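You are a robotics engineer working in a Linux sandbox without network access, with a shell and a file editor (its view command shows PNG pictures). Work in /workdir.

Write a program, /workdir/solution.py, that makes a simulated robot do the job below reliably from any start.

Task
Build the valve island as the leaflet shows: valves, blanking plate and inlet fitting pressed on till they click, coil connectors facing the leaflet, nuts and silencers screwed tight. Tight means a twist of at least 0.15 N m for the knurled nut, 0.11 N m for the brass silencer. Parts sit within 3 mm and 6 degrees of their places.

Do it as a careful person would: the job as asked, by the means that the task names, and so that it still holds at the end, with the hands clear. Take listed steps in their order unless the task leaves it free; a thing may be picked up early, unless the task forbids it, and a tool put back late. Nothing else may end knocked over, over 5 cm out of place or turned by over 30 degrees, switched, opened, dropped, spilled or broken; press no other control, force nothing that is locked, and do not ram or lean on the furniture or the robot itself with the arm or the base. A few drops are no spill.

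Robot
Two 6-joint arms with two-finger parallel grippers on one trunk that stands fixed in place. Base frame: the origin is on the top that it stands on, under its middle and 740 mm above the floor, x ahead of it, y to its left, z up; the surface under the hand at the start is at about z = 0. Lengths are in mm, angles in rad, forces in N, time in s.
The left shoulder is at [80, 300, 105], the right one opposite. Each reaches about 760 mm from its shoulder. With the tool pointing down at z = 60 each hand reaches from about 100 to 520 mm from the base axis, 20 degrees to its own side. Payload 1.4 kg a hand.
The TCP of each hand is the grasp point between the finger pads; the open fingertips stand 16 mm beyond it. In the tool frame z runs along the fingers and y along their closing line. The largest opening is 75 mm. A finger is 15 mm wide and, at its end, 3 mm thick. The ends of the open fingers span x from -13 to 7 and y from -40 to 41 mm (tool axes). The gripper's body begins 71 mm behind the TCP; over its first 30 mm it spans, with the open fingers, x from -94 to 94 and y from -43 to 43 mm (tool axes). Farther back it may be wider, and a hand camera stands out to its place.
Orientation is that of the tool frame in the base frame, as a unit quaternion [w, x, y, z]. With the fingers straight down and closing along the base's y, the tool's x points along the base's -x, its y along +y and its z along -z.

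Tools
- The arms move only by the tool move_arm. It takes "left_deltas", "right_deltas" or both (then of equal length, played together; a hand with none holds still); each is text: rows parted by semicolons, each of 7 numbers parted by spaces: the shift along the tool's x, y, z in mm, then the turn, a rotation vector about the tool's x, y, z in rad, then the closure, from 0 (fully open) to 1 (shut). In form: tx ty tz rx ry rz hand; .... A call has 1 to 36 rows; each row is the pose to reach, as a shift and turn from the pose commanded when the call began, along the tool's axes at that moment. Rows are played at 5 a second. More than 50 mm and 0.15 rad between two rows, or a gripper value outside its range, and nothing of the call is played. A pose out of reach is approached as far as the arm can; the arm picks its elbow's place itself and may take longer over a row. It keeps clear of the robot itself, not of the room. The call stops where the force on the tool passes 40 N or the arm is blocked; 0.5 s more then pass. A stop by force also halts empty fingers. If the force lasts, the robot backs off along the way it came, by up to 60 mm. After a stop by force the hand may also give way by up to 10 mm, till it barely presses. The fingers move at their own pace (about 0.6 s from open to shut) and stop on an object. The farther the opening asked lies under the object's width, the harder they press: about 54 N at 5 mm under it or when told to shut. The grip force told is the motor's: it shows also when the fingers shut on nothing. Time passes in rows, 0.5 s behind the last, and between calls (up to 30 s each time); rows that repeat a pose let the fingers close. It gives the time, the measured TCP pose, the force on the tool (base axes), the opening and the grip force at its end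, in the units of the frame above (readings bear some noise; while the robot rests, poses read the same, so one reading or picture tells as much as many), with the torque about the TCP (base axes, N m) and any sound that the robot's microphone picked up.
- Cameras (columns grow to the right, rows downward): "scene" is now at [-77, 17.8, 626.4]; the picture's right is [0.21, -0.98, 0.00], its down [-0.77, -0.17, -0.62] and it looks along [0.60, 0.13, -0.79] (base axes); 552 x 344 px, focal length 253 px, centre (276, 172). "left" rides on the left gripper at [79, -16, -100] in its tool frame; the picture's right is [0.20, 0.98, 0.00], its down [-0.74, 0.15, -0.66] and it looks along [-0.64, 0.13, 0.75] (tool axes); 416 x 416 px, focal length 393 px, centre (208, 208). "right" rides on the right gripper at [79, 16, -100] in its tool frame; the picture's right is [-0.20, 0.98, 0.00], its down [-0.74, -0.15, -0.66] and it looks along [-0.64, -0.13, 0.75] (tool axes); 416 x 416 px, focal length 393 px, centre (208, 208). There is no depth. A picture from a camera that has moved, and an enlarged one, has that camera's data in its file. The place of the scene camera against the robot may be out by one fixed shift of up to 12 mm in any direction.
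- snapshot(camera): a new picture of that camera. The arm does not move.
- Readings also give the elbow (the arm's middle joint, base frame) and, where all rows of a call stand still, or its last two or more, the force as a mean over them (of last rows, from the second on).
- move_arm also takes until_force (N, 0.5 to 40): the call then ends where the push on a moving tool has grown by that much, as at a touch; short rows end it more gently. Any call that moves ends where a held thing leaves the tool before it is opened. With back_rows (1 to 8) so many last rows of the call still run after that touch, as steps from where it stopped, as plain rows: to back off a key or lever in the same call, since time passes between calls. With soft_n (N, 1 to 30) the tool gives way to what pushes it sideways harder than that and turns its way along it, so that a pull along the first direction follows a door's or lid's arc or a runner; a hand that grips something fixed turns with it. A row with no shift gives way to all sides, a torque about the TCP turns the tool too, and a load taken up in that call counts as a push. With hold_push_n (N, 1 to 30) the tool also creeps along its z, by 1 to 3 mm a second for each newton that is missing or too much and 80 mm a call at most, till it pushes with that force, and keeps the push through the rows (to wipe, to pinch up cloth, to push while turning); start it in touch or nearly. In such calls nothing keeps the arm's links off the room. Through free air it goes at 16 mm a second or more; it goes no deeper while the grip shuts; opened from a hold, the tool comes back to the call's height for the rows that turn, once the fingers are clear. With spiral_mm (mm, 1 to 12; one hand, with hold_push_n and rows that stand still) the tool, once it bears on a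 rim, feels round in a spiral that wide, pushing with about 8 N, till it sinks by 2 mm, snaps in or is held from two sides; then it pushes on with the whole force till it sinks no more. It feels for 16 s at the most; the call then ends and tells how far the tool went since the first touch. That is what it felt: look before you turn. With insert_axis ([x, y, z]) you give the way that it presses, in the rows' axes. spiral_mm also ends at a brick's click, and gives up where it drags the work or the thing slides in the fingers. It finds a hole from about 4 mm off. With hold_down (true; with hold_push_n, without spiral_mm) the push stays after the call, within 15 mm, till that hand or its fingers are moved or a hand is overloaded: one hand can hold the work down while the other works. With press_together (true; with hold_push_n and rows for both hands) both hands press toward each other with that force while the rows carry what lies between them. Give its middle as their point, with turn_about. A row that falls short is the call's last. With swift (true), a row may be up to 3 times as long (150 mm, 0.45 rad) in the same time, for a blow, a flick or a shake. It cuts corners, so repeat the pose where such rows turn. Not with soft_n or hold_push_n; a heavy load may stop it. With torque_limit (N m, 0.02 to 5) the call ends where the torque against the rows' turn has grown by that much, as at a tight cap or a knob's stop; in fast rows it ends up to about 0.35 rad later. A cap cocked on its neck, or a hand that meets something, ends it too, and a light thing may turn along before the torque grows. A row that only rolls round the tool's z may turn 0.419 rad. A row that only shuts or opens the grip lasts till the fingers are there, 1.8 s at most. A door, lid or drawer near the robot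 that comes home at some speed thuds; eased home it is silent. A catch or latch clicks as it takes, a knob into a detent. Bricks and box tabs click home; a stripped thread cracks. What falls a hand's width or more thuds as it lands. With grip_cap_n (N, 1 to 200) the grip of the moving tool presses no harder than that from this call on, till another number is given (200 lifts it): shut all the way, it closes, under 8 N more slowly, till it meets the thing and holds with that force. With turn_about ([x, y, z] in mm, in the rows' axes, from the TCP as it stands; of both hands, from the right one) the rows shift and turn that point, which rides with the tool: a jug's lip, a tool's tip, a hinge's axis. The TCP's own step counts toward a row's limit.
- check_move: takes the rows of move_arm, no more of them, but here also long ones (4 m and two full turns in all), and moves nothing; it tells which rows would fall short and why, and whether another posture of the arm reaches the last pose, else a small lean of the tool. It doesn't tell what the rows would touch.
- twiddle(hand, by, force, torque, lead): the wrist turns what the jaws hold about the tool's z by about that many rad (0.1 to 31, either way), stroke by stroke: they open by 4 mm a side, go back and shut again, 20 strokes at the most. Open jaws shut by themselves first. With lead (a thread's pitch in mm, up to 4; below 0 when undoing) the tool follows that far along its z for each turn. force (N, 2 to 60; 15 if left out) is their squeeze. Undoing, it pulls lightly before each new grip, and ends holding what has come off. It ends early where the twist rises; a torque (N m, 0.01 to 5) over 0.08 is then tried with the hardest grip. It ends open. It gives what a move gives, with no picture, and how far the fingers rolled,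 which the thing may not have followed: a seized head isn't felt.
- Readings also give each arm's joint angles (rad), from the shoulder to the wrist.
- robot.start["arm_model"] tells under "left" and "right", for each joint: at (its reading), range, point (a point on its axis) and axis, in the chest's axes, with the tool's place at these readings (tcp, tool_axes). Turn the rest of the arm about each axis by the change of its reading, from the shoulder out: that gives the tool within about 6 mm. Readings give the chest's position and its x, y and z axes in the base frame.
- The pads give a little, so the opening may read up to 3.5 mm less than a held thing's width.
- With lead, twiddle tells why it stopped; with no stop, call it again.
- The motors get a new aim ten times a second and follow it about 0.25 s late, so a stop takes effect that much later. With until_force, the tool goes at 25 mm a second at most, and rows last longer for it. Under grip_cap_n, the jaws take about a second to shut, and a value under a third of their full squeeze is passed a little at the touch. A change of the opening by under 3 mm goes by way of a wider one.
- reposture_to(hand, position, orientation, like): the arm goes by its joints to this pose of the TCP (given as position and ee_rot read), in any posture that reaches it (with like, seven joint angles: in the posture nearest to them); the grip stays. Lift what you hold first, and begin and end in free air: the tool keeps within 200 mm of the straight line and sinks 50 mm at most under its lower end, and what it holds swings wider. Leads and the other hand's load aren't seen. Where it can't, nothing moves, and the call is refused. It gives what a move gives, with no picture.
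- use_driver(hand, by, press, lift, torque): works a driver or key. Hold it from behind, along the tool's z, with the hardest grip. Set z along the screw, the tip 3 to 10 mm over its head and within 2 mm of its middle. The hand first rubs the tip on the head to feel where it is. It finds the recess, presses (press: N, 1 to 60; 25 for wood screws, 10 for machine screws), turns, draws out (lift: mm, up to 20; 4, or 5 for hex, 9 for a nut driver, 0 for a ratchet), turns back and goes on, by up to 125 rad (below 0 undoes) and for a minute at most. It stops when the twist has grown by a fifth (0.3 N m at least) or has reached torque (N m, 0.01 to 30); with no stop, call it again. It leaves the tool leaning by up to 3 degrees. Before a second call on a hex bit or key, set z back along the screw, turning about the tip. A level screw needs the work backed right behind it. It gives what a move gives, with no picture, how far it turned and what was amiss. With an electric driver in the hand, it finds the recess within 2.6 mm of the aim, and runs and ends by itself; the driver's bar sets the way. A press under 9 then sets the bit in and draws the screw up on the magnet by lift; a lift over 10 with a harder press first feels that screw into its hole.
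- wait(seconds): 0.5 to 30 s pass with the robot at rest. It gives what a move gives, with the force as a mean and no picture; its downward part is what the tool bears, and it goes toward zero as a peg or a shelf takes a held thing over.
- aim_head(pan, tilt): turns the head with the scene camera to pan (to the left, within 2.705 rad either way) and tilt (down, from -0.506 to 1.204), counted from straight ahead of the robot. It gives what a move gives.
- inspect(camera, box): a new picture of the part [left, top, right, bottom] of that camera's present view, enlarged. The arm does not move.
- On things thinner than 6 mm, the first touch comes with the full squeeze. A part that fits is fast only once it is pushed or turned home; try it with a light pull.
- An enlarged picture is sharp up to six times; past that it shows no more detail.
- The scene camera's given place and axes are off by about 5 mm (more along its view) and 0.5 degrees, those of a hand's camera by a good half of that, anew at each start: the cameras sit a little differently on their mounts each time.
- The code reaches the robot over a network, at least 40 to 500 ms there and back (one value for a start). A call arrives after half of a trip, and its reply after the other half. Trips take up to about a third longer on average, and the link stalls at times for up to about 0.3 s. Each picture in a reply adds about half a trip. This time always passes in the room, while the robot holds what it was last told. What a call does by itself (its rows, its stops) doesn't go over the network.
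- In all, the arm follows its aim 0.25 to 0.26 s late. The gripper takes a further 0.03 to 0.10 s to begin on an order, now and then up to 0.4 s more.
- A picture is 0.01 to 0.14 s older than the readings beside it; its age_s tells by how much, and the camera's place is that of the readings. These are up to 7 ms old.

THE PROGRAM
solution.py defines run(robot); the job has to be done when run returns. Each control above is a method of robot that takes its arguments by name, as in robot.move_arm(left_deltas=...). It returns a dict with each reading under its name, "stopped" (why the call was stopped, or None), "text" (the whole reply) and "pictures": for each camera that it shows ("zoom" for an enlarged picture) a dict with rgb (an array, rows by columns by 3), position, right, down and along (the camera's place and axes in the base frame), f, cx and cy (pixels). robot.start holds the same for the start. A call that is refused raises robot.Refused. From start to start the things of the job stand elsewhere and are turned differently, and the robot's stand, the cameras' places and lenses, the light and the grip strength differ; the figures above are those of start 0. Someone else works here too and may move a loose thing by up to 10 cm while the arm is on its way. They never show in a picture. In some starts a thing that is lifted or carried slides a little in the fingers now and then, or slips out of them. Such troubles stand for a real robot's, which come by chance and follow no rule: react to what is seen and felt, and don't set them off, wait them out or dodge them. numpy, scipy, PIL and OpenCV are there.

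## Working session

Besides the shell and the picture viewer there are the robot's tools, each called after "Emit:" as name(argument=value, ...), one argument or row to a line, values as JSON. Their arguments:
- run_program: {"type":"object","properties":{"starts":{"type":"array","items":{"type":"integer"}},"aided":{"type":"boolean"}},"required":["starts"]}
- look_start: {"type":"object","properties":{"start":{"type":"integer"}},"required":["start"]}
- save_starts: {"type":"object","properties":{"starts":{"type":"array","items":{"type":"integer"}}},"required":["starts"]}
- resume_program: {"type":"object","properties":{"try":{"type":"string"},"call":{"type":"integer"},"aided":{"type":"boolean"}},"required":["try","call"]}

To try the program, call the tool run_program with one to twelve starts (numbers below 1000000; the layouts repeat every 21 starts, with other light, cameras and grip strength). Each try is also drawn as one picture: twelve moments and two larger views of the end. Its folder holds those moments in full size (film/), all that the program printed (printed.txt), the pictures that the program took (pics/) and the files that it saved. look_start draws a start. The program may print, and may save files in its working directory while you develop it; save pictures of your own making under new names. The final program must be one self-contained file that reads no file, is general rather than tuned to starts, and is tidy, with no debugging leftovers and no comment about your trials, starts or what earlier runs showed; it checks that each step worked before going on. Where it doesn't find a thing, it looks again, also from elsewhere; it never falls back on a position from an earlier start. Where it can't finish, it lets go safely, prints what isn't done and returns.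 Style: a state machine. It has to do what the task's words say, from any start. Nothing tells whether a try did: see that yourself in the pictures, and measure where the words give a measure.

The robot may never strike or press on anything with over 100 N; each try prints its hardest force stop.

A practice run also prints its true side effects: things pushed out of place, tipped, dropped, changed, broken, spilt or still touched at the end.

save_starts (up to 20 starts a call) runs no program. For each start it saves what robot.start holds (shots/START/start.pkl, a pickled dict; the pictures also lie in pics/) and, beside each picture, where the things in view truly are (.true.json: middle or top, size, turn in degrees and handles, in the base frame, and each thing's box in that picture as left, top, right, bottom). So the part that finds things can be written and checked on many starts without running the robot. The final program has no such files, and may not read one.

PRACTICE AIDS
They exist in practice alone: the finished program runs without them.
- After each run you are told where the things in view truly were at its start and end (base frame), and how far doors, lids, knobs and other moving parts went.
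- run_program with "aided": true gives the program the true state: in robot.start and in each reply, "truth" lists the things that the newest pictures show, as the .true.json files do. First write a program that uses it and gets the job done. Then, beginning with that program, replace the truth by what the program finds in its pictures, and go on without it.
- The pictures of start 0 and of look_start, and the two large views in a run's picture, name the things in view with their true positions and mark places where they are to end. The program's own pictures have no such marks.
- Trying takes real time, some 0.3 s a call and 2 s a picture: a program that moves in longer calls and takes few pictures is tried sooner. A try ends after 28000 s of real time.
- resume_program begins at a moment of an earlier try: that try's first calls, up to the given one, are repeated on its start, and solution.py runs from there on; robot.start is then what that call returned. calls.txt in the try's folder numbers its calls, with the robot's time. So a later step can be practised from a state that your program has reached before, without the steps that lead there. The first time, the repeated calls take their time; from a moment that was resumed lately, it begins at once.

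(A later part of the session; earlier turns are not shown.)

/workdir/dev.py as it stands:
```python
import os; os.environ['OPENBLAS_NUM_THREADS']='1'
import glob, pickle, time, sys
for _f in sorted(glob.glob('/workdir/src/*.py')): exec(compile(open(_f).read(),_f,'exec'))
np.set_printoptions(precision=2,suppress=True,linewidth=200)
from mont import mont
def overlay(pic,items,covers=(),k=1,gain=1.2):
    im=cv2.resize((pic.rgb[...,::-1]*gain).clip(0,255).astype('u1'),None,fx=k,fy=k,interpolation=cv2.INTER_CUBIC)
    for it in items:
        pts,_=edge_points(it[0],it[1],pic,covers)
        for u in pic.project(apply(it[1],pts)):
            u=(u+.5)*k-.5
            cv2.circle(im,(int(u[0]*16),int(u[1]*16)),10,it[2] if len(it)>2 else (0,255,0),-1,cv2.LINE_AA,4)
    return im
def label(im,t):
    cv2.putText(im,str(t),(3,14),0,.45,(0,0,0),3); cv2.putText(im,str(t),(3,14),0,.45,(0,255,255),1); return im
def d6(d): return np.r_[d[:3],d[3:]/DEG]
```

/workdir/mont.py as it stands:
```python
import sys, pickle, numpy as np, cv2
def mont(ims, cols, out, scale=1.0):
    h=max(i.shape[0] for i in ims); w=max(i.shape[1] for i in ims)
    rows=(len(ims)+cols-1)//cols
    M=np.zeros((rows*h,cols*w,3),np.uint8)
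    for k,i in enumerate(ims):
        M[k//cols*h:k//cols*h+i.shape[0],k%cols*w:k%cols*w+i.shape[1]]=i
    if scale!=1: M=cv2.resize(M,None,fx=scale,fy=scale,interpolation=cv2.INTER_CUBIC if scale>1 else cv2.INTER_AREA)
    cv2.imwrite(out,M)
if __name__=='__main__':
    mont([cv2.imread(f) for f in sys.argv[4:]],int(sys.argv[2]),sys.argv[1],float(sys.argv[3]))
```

```bash
cd /workdir; ls; wc -l src/*.py probe.py dev.py lib.py
```

```text
__pycache__
calib.py
dev.py
lg
lib.py
mont.py
pics
probe.py
rect.py
runs
shots
solution.py
src
start0
t1.py
t10.py
t2.py
t3.py
t4.py
t5.py
t6.py
t7.py
t8.py
t9.py
tmp
  104 src/a_geom.py
  106 src/b_shapes.py
   60 src/c_parts.py
  200 src/d_fit.py
  287 src/e_arm.py
  161 probe.py
   16 dev.py
   82 lib.py
 1016 total
```

```bash
cd /workdir; cat src/a_geom.py src/b_shapes.py src/c_parts.py
```

```text
"""Builds the valve island that the leaflet shows.

Lengths are in mm, angles in rad, poses are 4 x 4 matrices. The job is a state machine (class Job, at the
end of the file); above it stand the shapes, the vision, the arms and the planning that it uses.
"""
import functools
import itertools
import math
import re

import cv2
import numpy as np

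cv2.setNumThreads(1)

# ----------------------------------------------------------------------------------------------------------
# Poses
# ----------------------------------------------------------------------------------------------------------

DEG = math.pi / 180
UP = np.array([0.0, 0.0, 1.0])


def rx(a):
    c, s = math.cos(a), math.sin(a)
    return np.array([[1, 0, 0], [0, c, -s], [0, s, c]])


def ry(a):
    c, s = math.cos(a), math.sin(a)
    return np.array([[c, 0, s], [0, 1, 0], [-s, 0, c]])


def rz(a):
    c, s = math.cos(a), math.sin(a)
    return np.array([[c, -s, 0], [s, c, 0], [0, 0, 1]])


def rot(vector):
    return cv2.Rodrigues(np.asarray(vector, float))[0]


def rotvec(T):
    """Rotation vector of a pose or rotation matrix, exact for small angles too."""
    R = T[:3, :3]
    axis = np.array([R[2, 1] - R[1, 2], R[0, 2] - R[2, 0], R[1, 0] - R[0, 1]]) / 2
    sine, cosine = norm(axis), (np.trace(R) - 1) / 2
    if cosine < -0.9:
        return cv2.Rodrigues(np.ascontiguousarray(R))[0].ravel()
    return axis * (math.atan2(sine, cosine) / sine) if sine > 1e-12 else axis


def pose(R=None, p=(0, 0, 0)):
    T = np.eye(4)
    if R is not None:
        T[:3, :3] = R
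    T[:3, 3] = p
    return T


def shift(x=0.0, y=0.0, z=0.0):
    return pose(None, (x, y, z))


def inv(T):
    return pose(T[:3, :3].T, -T[:3, :3].T @ T[:3, 3])


def apply(T, points):
    return np.asarray(points, float) @ T[:3, :3].T + T[:3, 3]


def norm(v):
    return np.sqrt(np.sum(np.square(v), axis=-1))


def unit(v):
    return v / np.maximum(norm(v), 1e-12)[..., None]


def wrap(a):
    return (a + math.pi) % (2 * math.pi) - math.pi


def yaw_of(T):
    return math.atan2(T[1, 0], T[0, 0])


def nudge(T, d):
    """T shifted by d[:3] and turned about its own origin by d[3:], both in the outer frame's axes."""
    return pose(rot(d[3:]) @ T[:3, :3], T[:3, 3] + d[:3])


def offset(T, origin):
    """The d for which nudge(origin, d) is T."""
    return np.r_[T[:3, 3] - origin[:3, 3], rotvec(T[:3, :3] @ origin[:3, :3].T)]


def align(a, b):
    """The least rotation that takes the unit vector a to b."""
    axis = np.cross(a, b)
    return rot(unit(axis) * math.atan2(norm(axis), a @ b))


# ----------------------------------------------------------------------------------------------------------
# Shapes
# ----------------------------------------------------------------------------------------------------------

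class Solid:
    """A convex body between two rings of corners. A smooth one shows its side edges only as an outline."""

    def __init__(self, low, high, colour=None, smooth=False, fillet=0.0):
        low, high = np.asarray(low, float), np.asarray(high, float)
        n = len(low)
        self.corners, self.colour, self.fillet = np.vstack([low, high]), colour, fillet
        self.centre = self.corners.mean(0)
        self.radius = norm(self.corners - self.centre).max()
        self.faces = [[i, (i + 1) % n, n + (i + 1) % n, n + i] for i in range(n)]
        self.faces += [list(range(n)), list(range(n, 2 * n))]
        planes = []
        for face in self.faces:
            ring = self.corners[face]
            normal = unit(np.cross(ring - ring[0], np.roll(ring, -1, 0) - ring[0]).sum(0))
            normal = normal * np.sign(normal @ (ring.mean(0) - self.centre))
            planes.append([*normal, (ring @ normal).max()])
        self.planes = np.array(planes)
        edges = [(i, (i + 1) % n, i, n, 0) for i in range(n)]
        edges += [(n + i, n + (i + 1) % n, i, n + 1, 0) for i in range(n)]
        edges += [(i, n + i, i, (i - 1) % n, int(smooth)) for i in range(n)]
        self.edges = np.array(edges)

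    def facing(self, eye):
        return self.planes[:, :3] @ eye > self.planes[:, 3]

    def seen_edges(self, eye):
        """For each edge in sight: its two ends, and the shift to where its rounding makes it appear."""
        front = self.facing(eye)
        a, b = front[self.edges[:, 2]], front[self.edges[:, 3]]
        seen = np.where(self.edges[:, 4], a ^ b, a | b)
        ends, normals = self.corners[self.edges[seen, :2]], self.planes[self.edges[seen, 2:4], :3].sum(1)
        outward = np.cross(ends[:, 1] - ends[:, 0], ends[:, 0] - eye)
        outward = np.where((a ^ b)[seen, None], outward * np.sign(np.sum(outward * normals, 1))[:, None], normals)
        return np.concatenate([ends, (self.fillet * (unit(outward) - normals))[:, None]], 1)

    def hides(self, points, eye, grow):
        """Which points this body, grown on all sides, hides from the eye."""
        hidden = np.zeros(len(points), bool)
        rays = points - eye
        near = norm(np.cross(unit(rays), self.centre - eye)) < self.radius + 2 * max(grow, 0)
        if near.any():
            room = self.planes[:, 3] + grow - self.planes[:, :3] @ eye
            pace = rays[near] @ self.planes[:, :3].T
            t = room / np.where(np.abs(pace) < 1e-9, 1e-9, pace)
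            enter = np.where(pace <= -1e-9, t, 0).max(1)
            hidden[near] = enter < np.where(pace > -1e-9, t, 1).min(1).clip(None, 1)
        return hidden

    def distance(self, points):
        """A lower bound of each point's distance; below zero inside."""
        return (points @ self.planes[:, :3].T - self.planes[:, 3]).max(-1)


def rectangle(x0, x1, y0, y1, z):
    return np.array([[x0, y0, z], [x1, y0, z], [x1, y1, z], [x0, y1, z]], float)


def circle(r, z, x=0.0, y=0.0, n=24, phase=0.0):
    a = phase + np.arange(n) * 2 * math.pi / n
    r = r / math.cos(math.pi / n) ** (0.7 if n > 6 else 1)
    return np.c_[x + r * np.cos(a), y + r * np.sin(a), np.full(n, float(z))]


def box(x0, x1, y0, y1, z0, z1, colour=None, fillet=0.0):
    return Solid(rectangle(x0, x1, y0, y1, z0), rectangle(x0, x1, y0, y1, z1), colour, fillet=fillet)


def drum(r, z0, z1, colour=None, x=0.0, y=0.0, top=None, n=24):
    return Solid(circle(r, z0, x, y, n), circle(top or r, z1, x, y, n), colour, smooth=True)


def hexagon(flats, z0, z1, colour):
    return Solid(*(circle(flats / 2, z, n=6, phase=math.pi / 2) for z in (z0, z1)), colour)


class Shape:
    """Solids, with flat marks on them: rings that run counter-clockwise as seen from outside, and a colour."""

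    def __init__(self, solids, marks=()):
        self.solids, self.marks = list(solids), list(marks)
        self.corners = np.vstack([s.corners for s in self.solids])
        self.low, self.high = self.corners.min(0), self.corners.max(0)
        self.centre = (self.low + self.high) / 2
        self.radius = norm(self.corners - self.centre).max()
        self.mark_normals = [np.cross(r[1] - r[0], r[2] - r[1]) for r, _ in self.marks]

    def seen_marks(self, eye):
        return [m for m, normal in zip(self.marks, self.mark_normals) if normal @ (eye - m[0][0]) > 0]

    def seen_edges(self, eye):
        rings = [np.stack([ring, np.roll(ring, -1, 0), 0 * ring], 1) for ring, _ in self.seen_marks(eye)]
        return np.concatenate([s.seen_edges(eye) for s in self.solids] + rings)

    def hides(self, points, eye, grow):
        hidden = np.zeros(len(points), bool)
        if (norm(np.cross(unit(points - eye), self.centre - eye)) < self.radius + 2 * max(grow, 0)).any():
            for solid in self.solids:
                hidden |= solid.hides(points, eye, grow)
        return hidden


# ----------------------------------------------------------------------------------------------------------
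# The things of the job. A part's frame lies in the middle of its underside.
# ----------------------------------------------------------------------------------------------------------

DECK = 40.0
STATIONS = -115.0 + 46.0 * np.arange(5)
EXHAUSTS, INLET = (-165.0, 165.0), 118.0
STEM_Y, COIL_HOLE_Y = 19.1, -6.0
VALVE_COLOURS = ("blue", "red", "green", "yellow")


def manifold_shape():
    """Its x runs along it and its y toward the leaflet."""
    solids, marks = [box(-185, 185, -38, 38, 6, DECK, "steel")], []
    for x in STATIONS:
        marks.append((rectangle(x - 12.5, x + 12.5, -34, 34, DECK + 0.3), "black"))
        marks += [(circle(2.5, DECK + 0.3, x, y, 12), "steel") for y in (-9, 0, 9)]
        solids += [drum(r, DECK + 5, DECK + 7.2, "steel", x, y, r - 1.25, 12) for y, r in ((-20, 4), (20, 2.75))]
    for x in (*EXHAUSTS, INLET):
        marks += [(circle(5.25, DECK, x), "black"), (rectangle(x - 14, x + 14, -31.5, -22.5, DECK), "white")]
    return Shape(solids, marks)


def valve_shape(colour):
    return Shape([box(-12.9, 12.9, -35, 35, 0.4, 28, colour, 0.6), box(-12.9, 12.9, -34.5, 1.8, 28, 34, colour, 0.6),
                  drum(4.35, 28, 55.8, "steel", y=STEM_Y, n=16), drum(3.85, 55.8, 64.2, "steel", y=STEM_Y, n=16),
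                  drum(3.85, 64.2, 66, "steel", y=STEM_Y, top=3, n=16)],
                 [(rectangle(-11, 11, -31.1, -22.8, 34.1), "white"), (circle(2.85, 34.3, 0, -8, 12), "black")])


MANIFOLD = manifold_shape()
SHAPES = {colour: valve_shape(colour) for colour in VALVE_COLOURS}
SHAPES["plate"] = Shape([box(-12.9, 12.9, -35, 35, 0.4, 16, "grey", 0.6)],
                        [(rectangle(-11, 11, -31.1, -22.8, 16.1), "white")])
SHAPES["coil"] = Shape([box(-12, 12, -22, 10, 0, 28, "black", 1), box(-8.5, 8.5, 10, 22, 4, 24, "orange", 1.5)],
                       [(circle(4.8, 28, 0, COIL_HOLE_Y), "black")])
SHAPES["nut"] = Shape([drum(8, 0, 4, "steel"), drum(11.2, 4, 15.6, "steel")], [(circle(5.2, 16), "black")])
SHAPES["silencer"] = Shape([drum(4.5, 0, 9.5, "brass"), hexagon(18.2, 9.5, 17.2, "brass"),
                            drum(8.45, 17.2, 40.9, "brass", top=8), drum(8, 40.9, 43, "brass", top=6.5)])
SHAPES["fitting"] = Shape([drum(4.8, 1.5, 14.6, "steel"), hexagon(17.5, 14.6, 20.7, "steel"),
                           drum(8.83, 20.7, 36.5, "blue"), drum(8.3, 36.9, 39.7, "blue")],
                          [(circle(3.9, 40), "black")])


@functools.lru_cache(maxsize=64)
def hand_shape(width):
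    """The fingers at this opening, in the tool's frame; the two tips come first."""
    def ring(side, z, inner, outer):
        return [(x, side * (width / 2 + y), z) for x, y in (*inner, *outer)]

    tips, roots = [], []
    for side in (-1, 1):
        end = ring(side, 16, [(-4, -0.1), (7, -0.1)], [(5, 3.6), (-4, 3.6)])
        pad = ring(side, -11, [(-30.8, 0.5), (7, 0.5)], [(7, 7.7), (-22, 7.7)])
        root = ring(side, -60, [(-75, 0.5), (7, 0.5)], [(7, 26), (-65, 26)])
        tips.append(Solid(end, pad))
        roots.append(Solid(pad, root))
    return Shape(tips + roots)
```

```bash
cd /workdir; cat src/d_fit.py src/e_arm.py
```

```text
# ----------------------------------------------------------------------------------------------------------
# Pictures, and fitting a shape's edges to them
# ----------------------------------------------------------------------------------------------------------

class Picture:
    """A picture, and its camera's pose in whatever frame the shapes are fitted in."""

    def __init__(self, data, camera=None):
        self.rgb, self.f = np.ascontiguousarray(data["rgb"]), float(data["f"])
        self.middle = np.array([data["cx"], data["cy"]]) - 0.5
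        self.size = np.array(self.rgb.shape[1::-1])
        if camera is None:
            u, _, v = np.linalg.svd(np.array([data["right"], data["down"], data["along"]]).T)
            camera = pose(u @ v, data["position"])
        self.camera = camera
        self._tones = None

    @property
    def eye(self):
        return self.camera[:3, 3]

    @property
    def tones(self):
        """Logarithmic brightness and two colour differences, so that edges count alike in light and shade."""
        if self._tones is None:
            logs = np.log(self.rgb.astype(np.float32) + 14)
            tones = logs @ np.array([[0.33, 0.34, 0.33], [1.0, 0, -1.0], [-0.5, 1.0, -0.5]], np.float32).T
            self._tones = np.dstack([cv2.GaussianBlur(tones[..., 0], (0, 0), 0.7),
                                     cv2.GaussianBlur(tones[..., 1:], (0, 0), 1.1)])
        return self._tones

    def project(self, points):
        local = (np.asarray(points, float) - self.eye) @ self.camera[:3, :3]
        return self.middle + self.f * local[..., :2] / np.maximum(local[..., 2:], 1.0)

    def rays(self, pixels):
        xy = (np.asarray(pixels, float) - self.middle) / self.f
        return np.concatenate([xy, np.ones_like(xy[..., :1])], -1) @ self.camera[:3, :3].T

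    def on_level(self, pixels, z):
        rays = self.rays(pixels)
        return self.eye + rays * ((z - self.eye[2]) / np.minimum(rays[..., 2:], -1e-3))

    def shows(self, pixels, margin=0):
        return ((pixels >= margin) & (pixels <= self.size - 1 - margin)).all(-1)

    def scale(self, point):
        """Pixels to the mm at a point."""
        return self.f / max((point - self.eye) @ self.camera[:3, 2], 30.0)


def sample(image, pixels):
    return cv2.remap(image, np.asarray(pixels, np.float32), None, cv2.INTER_LINEAR, borderMode=cv2.BORDER_REPLICATE)


def edge_points(shape, T, picture, covers=(), spacing=5.0):
    """Points on the edges that the picture should show, and the edges' directions, in the shape's frame.

    covers: (shape, pose, margin) of the things that may be in the way.
    """
    eye = apply(inv(T), picture.eye)
    edges = shape.seen_edges(eye)
    way = edges[:, 1] - edges[:, 0]
    nearest = np.clip(np.sum((eye - edges[:, 0]) * way, 1) / np.sum(way * way, 1), 0, 1)
    sight = edges[:, 0] + nearest[:, None] * way - eye
    share = norm(np.cross(way, unit(sight))) * picture.f / norm(sight) / spacing
    ends = np.cumsum(share)
    stops = np.arange(0.5, ends[-1])
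    which = np.searchsorted(ends, stops)
    points = edges[which, 1] - way[which] * ((ends[which] - stops) / share[which])[:, None]
    keep = picture.shows(picture.project(apply(T, points)), 3)
    points, which = points[keep], which[keep]
    keep = ~shape.hides(points, eye, -0.08)
    for other, place, margin in covers:
        keep &= ~other.hides(apply(inv(place) @ T, points), apply(inv(place), picture.eye), margin)
    return points[keep] + edges[which[keep], 2], unit(way[which[keep]])


def edge_normals(picture, points, ways):
    pixels = picture.project(points)
    along = unit(picture.project(points + 0.1 * ways) - pixels)
    return pixels, np.c_[-along[:, 1], along[:, 0]]


def find_steps(picture, pixels, normals, reach):
    """The three strongest steps in tone across each edge point: their offsets in pixels and their strengths."""
    across = np.arange(-reach - 2, reach + 3)
    line = pixels[:, None] + across[None, :, None] * normals[:, None]
    side = np.c_[normals[:, 1], -normals[:, 0]][:, None]
    profile = sum(sample(picture.tones, line + k * side) for k in (-1.6, 0, 1.6)) / 3
    step = norm(profile[:, 2:] - profile[:, :-2])
    before, here, after = step[:, :-2], step[:, 1:-1], step[:, 2:]
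    strength = np.where((here >= before) & (here > after), here, 0)
    place = across[2:-2] + 0.5 * (before - after) / np.minimum(before - 2 * here + after, -1e-6)
    best = np.argsort(-strength, 1)[:, :3]
    return np.take_along_axis(place, best, 1), np.take_along_axis(strength, best, 1)


class Fit:
    """A fitted pose, the share of the edge points that found an edge, their number, and the pose's spread."""

    def __init__(self, T, support, count, spread):
        self.T, self.support, self.count, self.spread = T, support, count, spread


def fit_edges(shape, T, pictures, sigma, covers=(), reach=2.5, prior=None, rounds=5):
    """Moves the pose T till the shape's edges lie on those of the pictures.

    sigma: the spread of the prior pose (three shifts, three turns), or its 6 x 6 inverse covariance.
    reach: how far, in mm, the edges may lie from where T puts them.
    """
    prior = T if prior is None else prior
    sigma = np.asarray(sigma, float)
    stiffness = sigma if sigma.ndim == 2 else np.diag(sigma ** -2.0)
    normal_matrix, support, count = stiffness, 0.0, 0
    for turn in range(rounds):
        views = []
        for picture in pictures:
            points, ways = edge_points(shape, T, picture, covers)
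            if len(points) < 4:
                continue
            world = apply(T, points)
            pixels, normals = edge_normals(picture, world, ways @ T[:3, :3].T)
            scale = picture.scale(world.mean(0))
            fine = max(0.6, 0.1 * scale)
            width = fine * max(reach * scale / 2 / fine, 1) ** (1 - turn / max(rounds - 1, 1))
            places, strengths = find_steps(picture, pixels, normals, int(2.2 * width + 2))
            merit = np.clip((strengths - 0.02) / 0.06, 0, 1) * np.clip(strengths / 0.25, 0, 1) ** 0.5
            views.append((picture, points, pixels, normals, places, merit, width, fine))
        if not views:
            break
        for _ in range(3):
            normal_matrix, gradient = stiffness.copy(), -stiffness @ offset(T, prior)
            found = count = 0
            for picture, points, pixels, normals, places, merit, width, fine in views:
                world = apply(T, points)
                now = picture.project(world)
                misses = places - np.sum((now - pixels) * normals, 1)[:, None]
                weights = merit / (1 + (misses / width) ** 2 / 2) ** 2
                pick = weights.argmax(1)[:, None]
                miss, weight = (np.take_along_axis(a, pick, 1)[:, 0] for a in (misses, weights))
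                depth = (world - picture.eye) @ picture.camera[:3, 2]
                pull = np.c_[normals * picture.f, -np.sum(normals * (now - picture.middle), 1)]
                pull = pull @ picture.camera[:3, :3].T / depth[:, None]
                J = np.c_[pull, np.cross(world - T[:3, 3], pull)]
                found += np.sum((np.abs(miss) < 2 * fine) & (weight > 0.02))
                count += len(miss)
                weight = weight / (1.5 * width) ** 2
                normal_matrix += J.T @ (J * weight[:, None])
                gradient += J.T @ (weight * miss)
            T = nudge(T, np.linalg.solve(normal_matrix, gradient))
            support = found / count
    return Fit(T, support, count, np.linalg.inv(normal_matrix))


def slide_scores(shape, T, picture, span, grain, covers=()):
    """How well the shape's edges meet the picture's when slid by up to span mm, in steps of about grain mm.

    Gives the scores and, for each, the slide in pixels.
    """
    points, ways = edge_points(shape, T, picture, covers, spacing=7.0)
    if len(points) < 10:
        return np.zeros((1, 1)), np.zeros((1, 1, 2))
    world = apply(T, points)
    pixels, normals = edge_normals(picture, world, ways @ T[:3, :3].T)
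    scale = picture.scale(world.mean(0))
    k = max(1, int(round(grain * scale)))
    n = int(span * scale / k) + 1
    tones = picture.tones[:picture.size[1] // k * k, :picture.size[0] // k * k]
    small = cv2.resize(tones, tuple(picture.size // k), interpolation=cv2.INTER_AREA)
    gx, gy = (cv2.Sobel(small, cv2.CV_32F, *d, scale=0.25) for d in ((1, 0), (0, 1)))
    maps = []
    for a in np.arange(12) * math.pi / 12:
        across, along = norm(gx * math.cos(a) + gy * math.sin(a)), norm(gy * math.cos(a) - gx * math.sin(a))
        maps.append(np.pad(np.clip(across - 1.5 * along, 0, None) / (across + 0.15), n + 1))
    bins = np.round(np.arctan2(normals[:, 1], normals[:, 0]) * 12 / math.pi).astype(int) % 12
    scores = np.zeros((2 * n + 1, 2 * n + 1), np.float32)
    for (u, v), b in zip(((pixels + 0.5) // k).astype(int) + 1, bins):
        scores += maps[b][v:v + 2 * n + 1, u:u + 2 * n + 1]
    steps = np.arange(-n, n + 1) * k
    return scores / len(points), np.dstack(np.meshgrid(steps, steps))


def swing(T, picture, point, slide):
    """T turned about the camera, so that a point moves in the picture by slide."""
    R = align(unit(point - picture.eye), unit(picture.rays(picture.project(point) + slide)))
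    return pose(R, picture.eye - R @ picture.eye) @ T


def zoom_box(whole, points, margin):
    """The part of a camera's whole view that holds the points and a margin in mm, enlarged six times at most."""
    points = np.atleast_2d(points)
    pixels = whole.project(points)
    grow = margin * whole.scale(points.mean(0))
    low, high = (pixels.min(0) - grow).clip(0, whole.size), (pixels.max(0) + grow).clip(0, whole.size)
    half = whole.size / 2 * np.clip(((high - low) / whole.size).max(), 1 / 6, 1)
    centre = ((low + high) / 2).clip(half, whole.size - half)
    return [int(round(v)) for v in (*(centre - half), *(centre + half))]


# ----------------------------------------------------------------------------------------------------------
# The arms
# ----------------------------------------------------------------------------------------------------------

UPPER_ARM, FOREARM, FOREARM_BEND, WRIST_LINK = 264.0, math.hypot(245, 60), math.atan2(60, 245), 74.0
SHOULDER_OUT, SHOULDER_UP = 20.0, 105.0
WRIST_TO_TCP = np.array([44.0, 0.0, 166.3])
FULL_OPENING = 75.0

# What separates the true arm from its readings: six joint offsets, a shift and a turn of its foot, and the sag
# of the three pitch joints under their weight.
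ERROR_USUAL = np.r_[0, 0, 0, -4 * DEG, 0, 0, -15, 0, 0, np.zeros(6)]
ERROR_SPREAD = np.r_[np.array([1, 1, 1, 3, 1.5, 1.5]) * DEG, 12, 8, 8, np.array([0.4, 0.4, 0.1, 0.4, 0.4, 0.5]) * DEG]

# The joints are springs (N mm per rad) with friction: they stop short of their aim, and a pulse must pass a floor.
STIFFNESS = np.array([80, 80, 80, 40, 10, 6]) * 1000.0
FRICTION_LAG = np.array([0.33, 0.95, 1.0, 0.62, 0.62, 0.65]) * DEG
PULSE_FLOOR, PULSE_GAIN = np.array([0.5, 1.6, 1.3, 0.8, 0.85, 0.85]) * DEG, np.array([1.3, 1.8, 1.5, 1.9, 2.2, 2.1])


class Trouble(Exception):
    """A step did not work; the state machine decides what to do about it."""


def quaternion_matrix(q):
    q = np.asarray(q, float)
    return rot(unit(q[1:]) * 2 * math.atan2(norm(q[1:]), q[0]))


def matrix_quaternion(T):
    v = rotvec(T)
    return [math.cos(norm(v) / 2), *map(float, unit(v) * math.sin(norm(v) / 2))]


class Arm:
    """One arm. Its joints q are: azimuth, shoulder, elbow, wrist pitch, wrist swing and roll, alike on both sides."""

    def __init__(self, robot, side):
        self.robot, self.side = robot, side
        self.sign = -1 if side == "left" else 1
        self.foot = np.r_[robot.start["arm_model"][side]["point"][0][:2], 0.0]
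        ranges = np.array(robot.start["arm_model"][side]["range"])[[0, 1, 3, 4, 5, 6]]
        ranges[0], ranges[4] = np.sort(self.sign * ranges[0]), ranges[4] - math.pi / 2
        self.low, self.high = ranges.T
        self.errors = ERROR_USUAL.copy()
        self.sightings = []
        self.opening, self.heard = FULL_OPENING, ""
        self.note(robot.start)
        self.aim = self.q.copy()
        self.mount = self.told_mount = inv(self.read_pose(self.q)) @ Picture(robot.start["pictures"][side]).camera

    # Kinematics

    def chain(self, q):
        """Shoulder, elbow, wrist and the point where the last two axes meet."""
        pitches = np.array([q[1], q[1] + q[2] - FOREARM_BEND, q[1] + q[2] + q[3]])
        lengths = np.array([UPPER_ARM, FOREARM, WRIST_LINK])
        out = np.cumsum([SHOULDER_OUT, *(lengths * np.sin(pitches))])
        up = np.cumsum([SHOULDER_UP, *(lengths * np.cos(pitches))])
        return self.foot + np.array([out * math.cos(q[0]), out * math.sin(q[0]), up]).T

    def read_pose(self, q):
        """The tool's pose as the robot reckons it from these joints."""
        R = rz(q[0]) @ ry(q[1] + q[2] + q[3]) @ rx(q[4]) @ rz(q[5])
        return pose(R, self.chain(q)[3] + R @ WRIST_TO_TCP)

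    def read_joints(self, T):
        x, y, z = T[:3, 3] - T[:3, :3] @ WRIST_TO_TCP - self.foot
        azimuth = math.atan2(y, x)
        M = rz(-azimuth) @ T[:3, :3]
        pitch = math.atan2(M[0, 2], M[2, 2]) % (2 * math.pi)
        out = math.hypot(x, y) - SHOULDER_OUT - WRIST_LINK * math.sin(pitch)
        up = z - SHOULDER_UP - WRIST_LINK * math.cos(pitch)
        cosine = (out * out + up * up - UPPER_ARM ** 2 - FOREARM ** 2) / (2 * UPPER_ARM * FOREARM)
        if abs(cosine) > 1:
            return None
        bend = math.acos(cosine)
        shoulder = math.atan2(out, up) - math.atan2(FOREARM * math.sin(bend), UPPER_ARM + FOREARM * cosine)
        elbow = bend + FOREARM_BEND
        swing_ = -math.asin(min(1.0, max(-1.0, M[1, 2])))
        return np.array([azimuth, shoulder, elbow, pitch - shoulder - elbow, swing_, math.atan2(M[1, 0], M[1, 1])])

    @staticmethod
    def joint_errors(q, errors):
        upper, fore, hand = math.sin(q[1]), math.sin(q[1] + q[2] - FOREARM_BEND), math.sin(q[1] + q[2] + q[3])
        loads = np.array([upper + 0.5 * (fore - 1) + 0.2 * hand, fore - 1 + 0.4 * hand, hand])
        return errors[:6] + np.array([0, *(errors[12:] * loads), 0, 0])

    def true_pose(self, q, errors=None):
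        errors = self.errors if errors is None else errors
        R = rot(errors[9:12])
        return pose(R, self.foot + errors[6:9] - R @ self.foot) @ self.read_pose(q + self.joint_errors(q, errors))

    def solve(self, T, margin=2 * DEG):
        """The joints that truly bring the tool to T, or None."""
        R = rot(self.errors[9:12])
        q = self.read_joints(inv(pose(R, self.foot + self.errors[6:9] - R @ self.foot)) @ T)
        if q is None:
            return None
        q = q - self.joint_errors(q - self.errors[:6], self.errors)
        return q if self.room(q) >= margin else None

    def solve_leaning(self, T, margin=4 * DEG, most=50 * DEG):
        """Like solve, but the tool may lean away from the arm's foot as far as it has to."""
        across = np.cross(unit((T[:3, 3] - self.foot) * [1, 1, 0]), UP)
        for lean in np.arange(0, most, 2 * DEG):
            q = self.solve(nudge(T, np.r_[0, 0, 0, across * lean]), margin)
            if q is not None:
                return q
        return None

    def room(self, q):
        """How far the joints are from their ends, a straight elbow counting as one."""
        return min((q - self.low).min(), (self.high - q).min(), (q[2] - FOREARM_BEND) / 4)

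    def jacobian(self, q, point=(0, 0, 0)):
        """Shift of a point of the tool, and turn of the tool, for each joint."""
        at = shift(*point)
        here = self.true_pose(q) @ at
        return np.array([offset(self.true_pose(q + d) @ at, here) for d in 1e-5 * np.eye(6)]).T / 1e-5

    @property
    def tool(self):
        return self.true_pose(self.q)

    def learn(self, tool, spread):
        """Takes in where the camera says that the tool truly is, and fits the arm's errors to all such sightings."""
        spread = spread + np.diag(np.array([0.8, 0.8, 0.8, 0.004, 0.004, 0.004]) ** 2)
        others = [s for s in self.sightings if np.abs(s[0] - self.q).max() > 3 * DEG]
        self.sightings = others[:8] + others[8:][-16:] + [(self.q, tool, np.linalg.inv(np.linalg.cholesky(spread)))]

        def misses(scaled):
            errors = ERROR_USUAL + scaled * ERROR_SPREAD
            return np.array([white @ offset(T, self.true_pose(q, errors)) for q, T, white in self.sightings])

        scaled = (self.errors - ERROR_USUAL) / ERROR_SPREAD
        for turn in range(3):
            miss = misses(scaled)
            trust = 1 / np.sqrt(1 + (norm(miss) / 6) ** 2) if turn else np.ones(len(miss))
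            J = np.array([((misses(scaled + d) - miss) * trust[:, None]).ravel() / 1e-4
                          for d in 1e-4 * np.eye(len(scaled))]).T
            scaled = scaled - np.linalg.solve(J.T @ J + np.eye(len(scaled)),
                                              J.T @ (miss * trust[:, None]).ravel() + scaled)
        self.errors = ERROR_USUAL + scaled * ERROR_SPREAD

    # Readings and pictures

    def refine(self, told, turn_spread, joint_spread):
        """Corrects the joints with a pose of the tool as the robot tells it."""
        here, weight = self.read_pose(self.q), 1 / np.repeat([0.07, turn_spread], 3)
        J = np.array([offset(self.read_pose(self.q + d), here) * weight for d in 1e-5 * np.eye(6)]).T / 1e-5
        self.q = self.q + np.linalg.solve(J.T @ J + np.eye(6) / joint_spread ** 2, J.T @ (offset(told, here) * weight))

    def note(self, reply):
        j = reply[self.side + "_joint angles"]
        self.q = np.array([self.sign * j[0], j[1], j[3], j[4], self.sign * (j[5] - math.pi / 2), self.sign * j[6]])
        self.refine(pose(quaternion_matrix(reply[self.side + "_ee_rot"]), reply[self.side + "_position"]), 8e-4, 5e-4)
        self.width, self.squeeze = reply[self.side + "_gripper_width"], reply[self.side + "_grasp_force"]
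        self.force, self.moment = np.array(reply[self.side + "_ft_force"]), np.array(reply[self.side + "_moment"])
        self.text, self.stopped = reply["text"], reply["stopped"]
        self.heard += "".join(line for line in self.text.lower().splitlines() if line.startswith("heard"))

    def picture(self, points=None, margin=0.0):
        """A picture of the hand's camera, enlarged round these points of the base frame if any are given."""
        if points is None:
            picture = Picture(self.robot.snapshot(camera=self.side)["pictures"][self.side])
        else:
            whole = Picture(self.robot.start["pictures"][self.side], self.tool @ self.mount)
            reply = self.robot.inspect(camera=self.side, box=zoom_box(whole, points, margin))
            picture = Picture(reply["pictures"]["zoom"])
        self.refine(picture.camera @ inv(self.told_mount), 1e-4, 0.02)
        picture.camera = self.tool @ self.mount
        return picture

    def covers(self, margin=1.0):
        """The hand itself, as something that hides edges from its camera."""
        return [(hand_shape(round(self.width, 1)), self.tool, margin)]

    def find_fingers(self):
        """Finds the camera's true place on the hand from the open fingertips."""
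        tool = self.tool
        pictures = [self.picture(apply(tool, [[0, side * self.width / 2, 6]]), 18) for side in (-1, 1)]
        fit = fit_edges(Shape(hand_shape(self.width).solids[:2]), tool, pictures, [3, 3, 3, 1e-5, 1e-5, 1e-5],
                        reach=5, rounds=7)
        if fit.support > 0.4:
            self.mount = inv(fit.T) @ tool @ self.mount
        return fit.support > 0.4

    # Moving

    def anchor(self):
        """Makes the pose that the arm stands in the commanded one, so that the next rows start from a known pose."""
        self.aim = np.clip(self.q, self.low + 0.004, self.high - 0.004)
        T = self.read_pose(self.aim)
        try:
            self.note(self.robot.reposture_to(hand=self.side, position=T[:3, 3].tolist(),
                                              orientation=matrix_quaternion(T)))
        except self.robot.Refused:
            return False
        return True

    def rows(self, path, openings):
        back = inv(self.read_pose(self.aim))
        steps = [back @ self.read_pose(q) for q in path]
        return "; ".join(" ".join(f"{v:.6f}" for v in (*D[:3, 3], *rotvec(D), 1 - opening / FULL_OPENING))
                         for D, opening in zip(steps, openings))

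    def in_steps(self, path, stride=42.0):
        """The path with as many joint postures put between as the length of a row asks for."""
        steps, last = [], self.aim
        for q in path:
            n = 1
            while True:
                between = np.linspace(last, q, n + 1)
                poses = [self.read_pose(b) for b in between]
                moves = np.array([offset(b, a) for a, b in zip(poses, poses[1:])])
                excess = max(norm(moves[:, :3]).max() / stride, norm(moves[:, 3:]).max() / 0.14)
                if excess <= 1:
                    break
                n = max(n + 1, int(n * excess))
            steps += list(between[1:])
            last = q
        return steps

    def play(self, path, opening=None, stride=42.0, **options):
        """Commands a row of joint postures. False if the arm was stopped or fell short."""
        steps = self.in_steps([np.clip(q, self.low + 0.004, self.high - 0.004) for q in path], stride)
        wanted = np.atleast_1d(self.opening if opening is None else opening).clip(0, FULL_OPENING)
        openings = np.r_[wanted, np.full(len(steps) - len(wanted), wanted[-1])]
        for i in range(0, len(steps), 36):
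            rows = self.rows(steps[i:i + 36], openings[i:i + 36])
            self.note(self.robot.move_arm(**{self.side + "_deltas": rows}, **options))
            self.aim, self.opening = steps[i:i + 36][-1], float(openings[i:i + 36][-1])
            short = self.stopped or "out of reach" in self.text
            if short:
                self.aim = self.q.copy()
                return False
        return True

    def settle(self, T, point=(0, 0, 0), across=0.4, along=1.0, turn=1.0 * DEG):
        """Brings a point of the tool to where the pose T has it, within so much across and along the vertical.

        Friction holds a joint against small commands, so it is tapped along by short pulses, and only as many
        joints as the remaining miss needs are moved.
        """
        boost = np.ones(6)
        for _ in range(16):
            miss = offset(T @ shift(*point), self.tool @ shift(*point))
            sideways = 0 if norm(miss[:2]) > 1.0 or norm(miss[3:]) > 0.7 * turn else 4
            if norm(miss[3:]) > turn:
                joints = [0, 1, 2, 3, 4, 5]
            elif abs(miss[2]) > along:
                joints = [sideways, 1, 3]
            elif norm(miss[:2]) > across:
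                joints = [sideways, 3]
            else:
                return True
            q, step = self.q, np.zeros(6)
            J = self.jacobian(q, point)[:len(joints), joints]
            step[joints] = np.linalg.lstsq(J, miss[:len(joints)], rcond=None)[0]
            step *= min(1.0, 2.5 * DEG / np.abs(step).max())
            size = np.abs(step)
            kick = (PULSE_FLOOR * boost * (size > 0.03 * DEG) + PULSE_GAIN * size).clip(0, size + PULSE_FLOOR * 2.4)
            if not self.play([q + np.sign(step) * kick, q + step]):
                return False
            short = (size - (self.q - q) * np.sign(step)) * (size > 0.03 * DEG)
            boost = (boost + (short / (size + 0.1 * DEG)).clip(-1, 1) * 0.22).clip(0.6, 1.8)
        return False

    def line(self, start, end, step=12.0):
        """Joint postures along the straight way between two true poses of the tool, or None."""
        d = offset(end, start)
        n = int(max(norm(d[:3]) / step, norm(d[3:]) / 0.1)) + 1
        path = [self.solve(nudge(start, d * (i + 1) / n), 0.3 * DEG) for i in range(n)]
        return None if any(q is None for q in path) else path

    def follow(self, path, **options):
        """Plays a path with each joint sent ahead by what friction holds it back."""
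        moves = np.diff([self.q, *path], axis=0)
        ahead = list(path + np.clip(moves / (0.4 * DEG), -1, 1) * FRICTION_LAG * 0.85)
        return self.play(ahead + [ahead[-1], path[-1]], **options)

    def grip(self, openings, force=200.0):
        """Moves the fingers through these openings while the joints rest where they are."""
        return self.play([self.q] * len(openings), openings, grip_cap_n=force)
```

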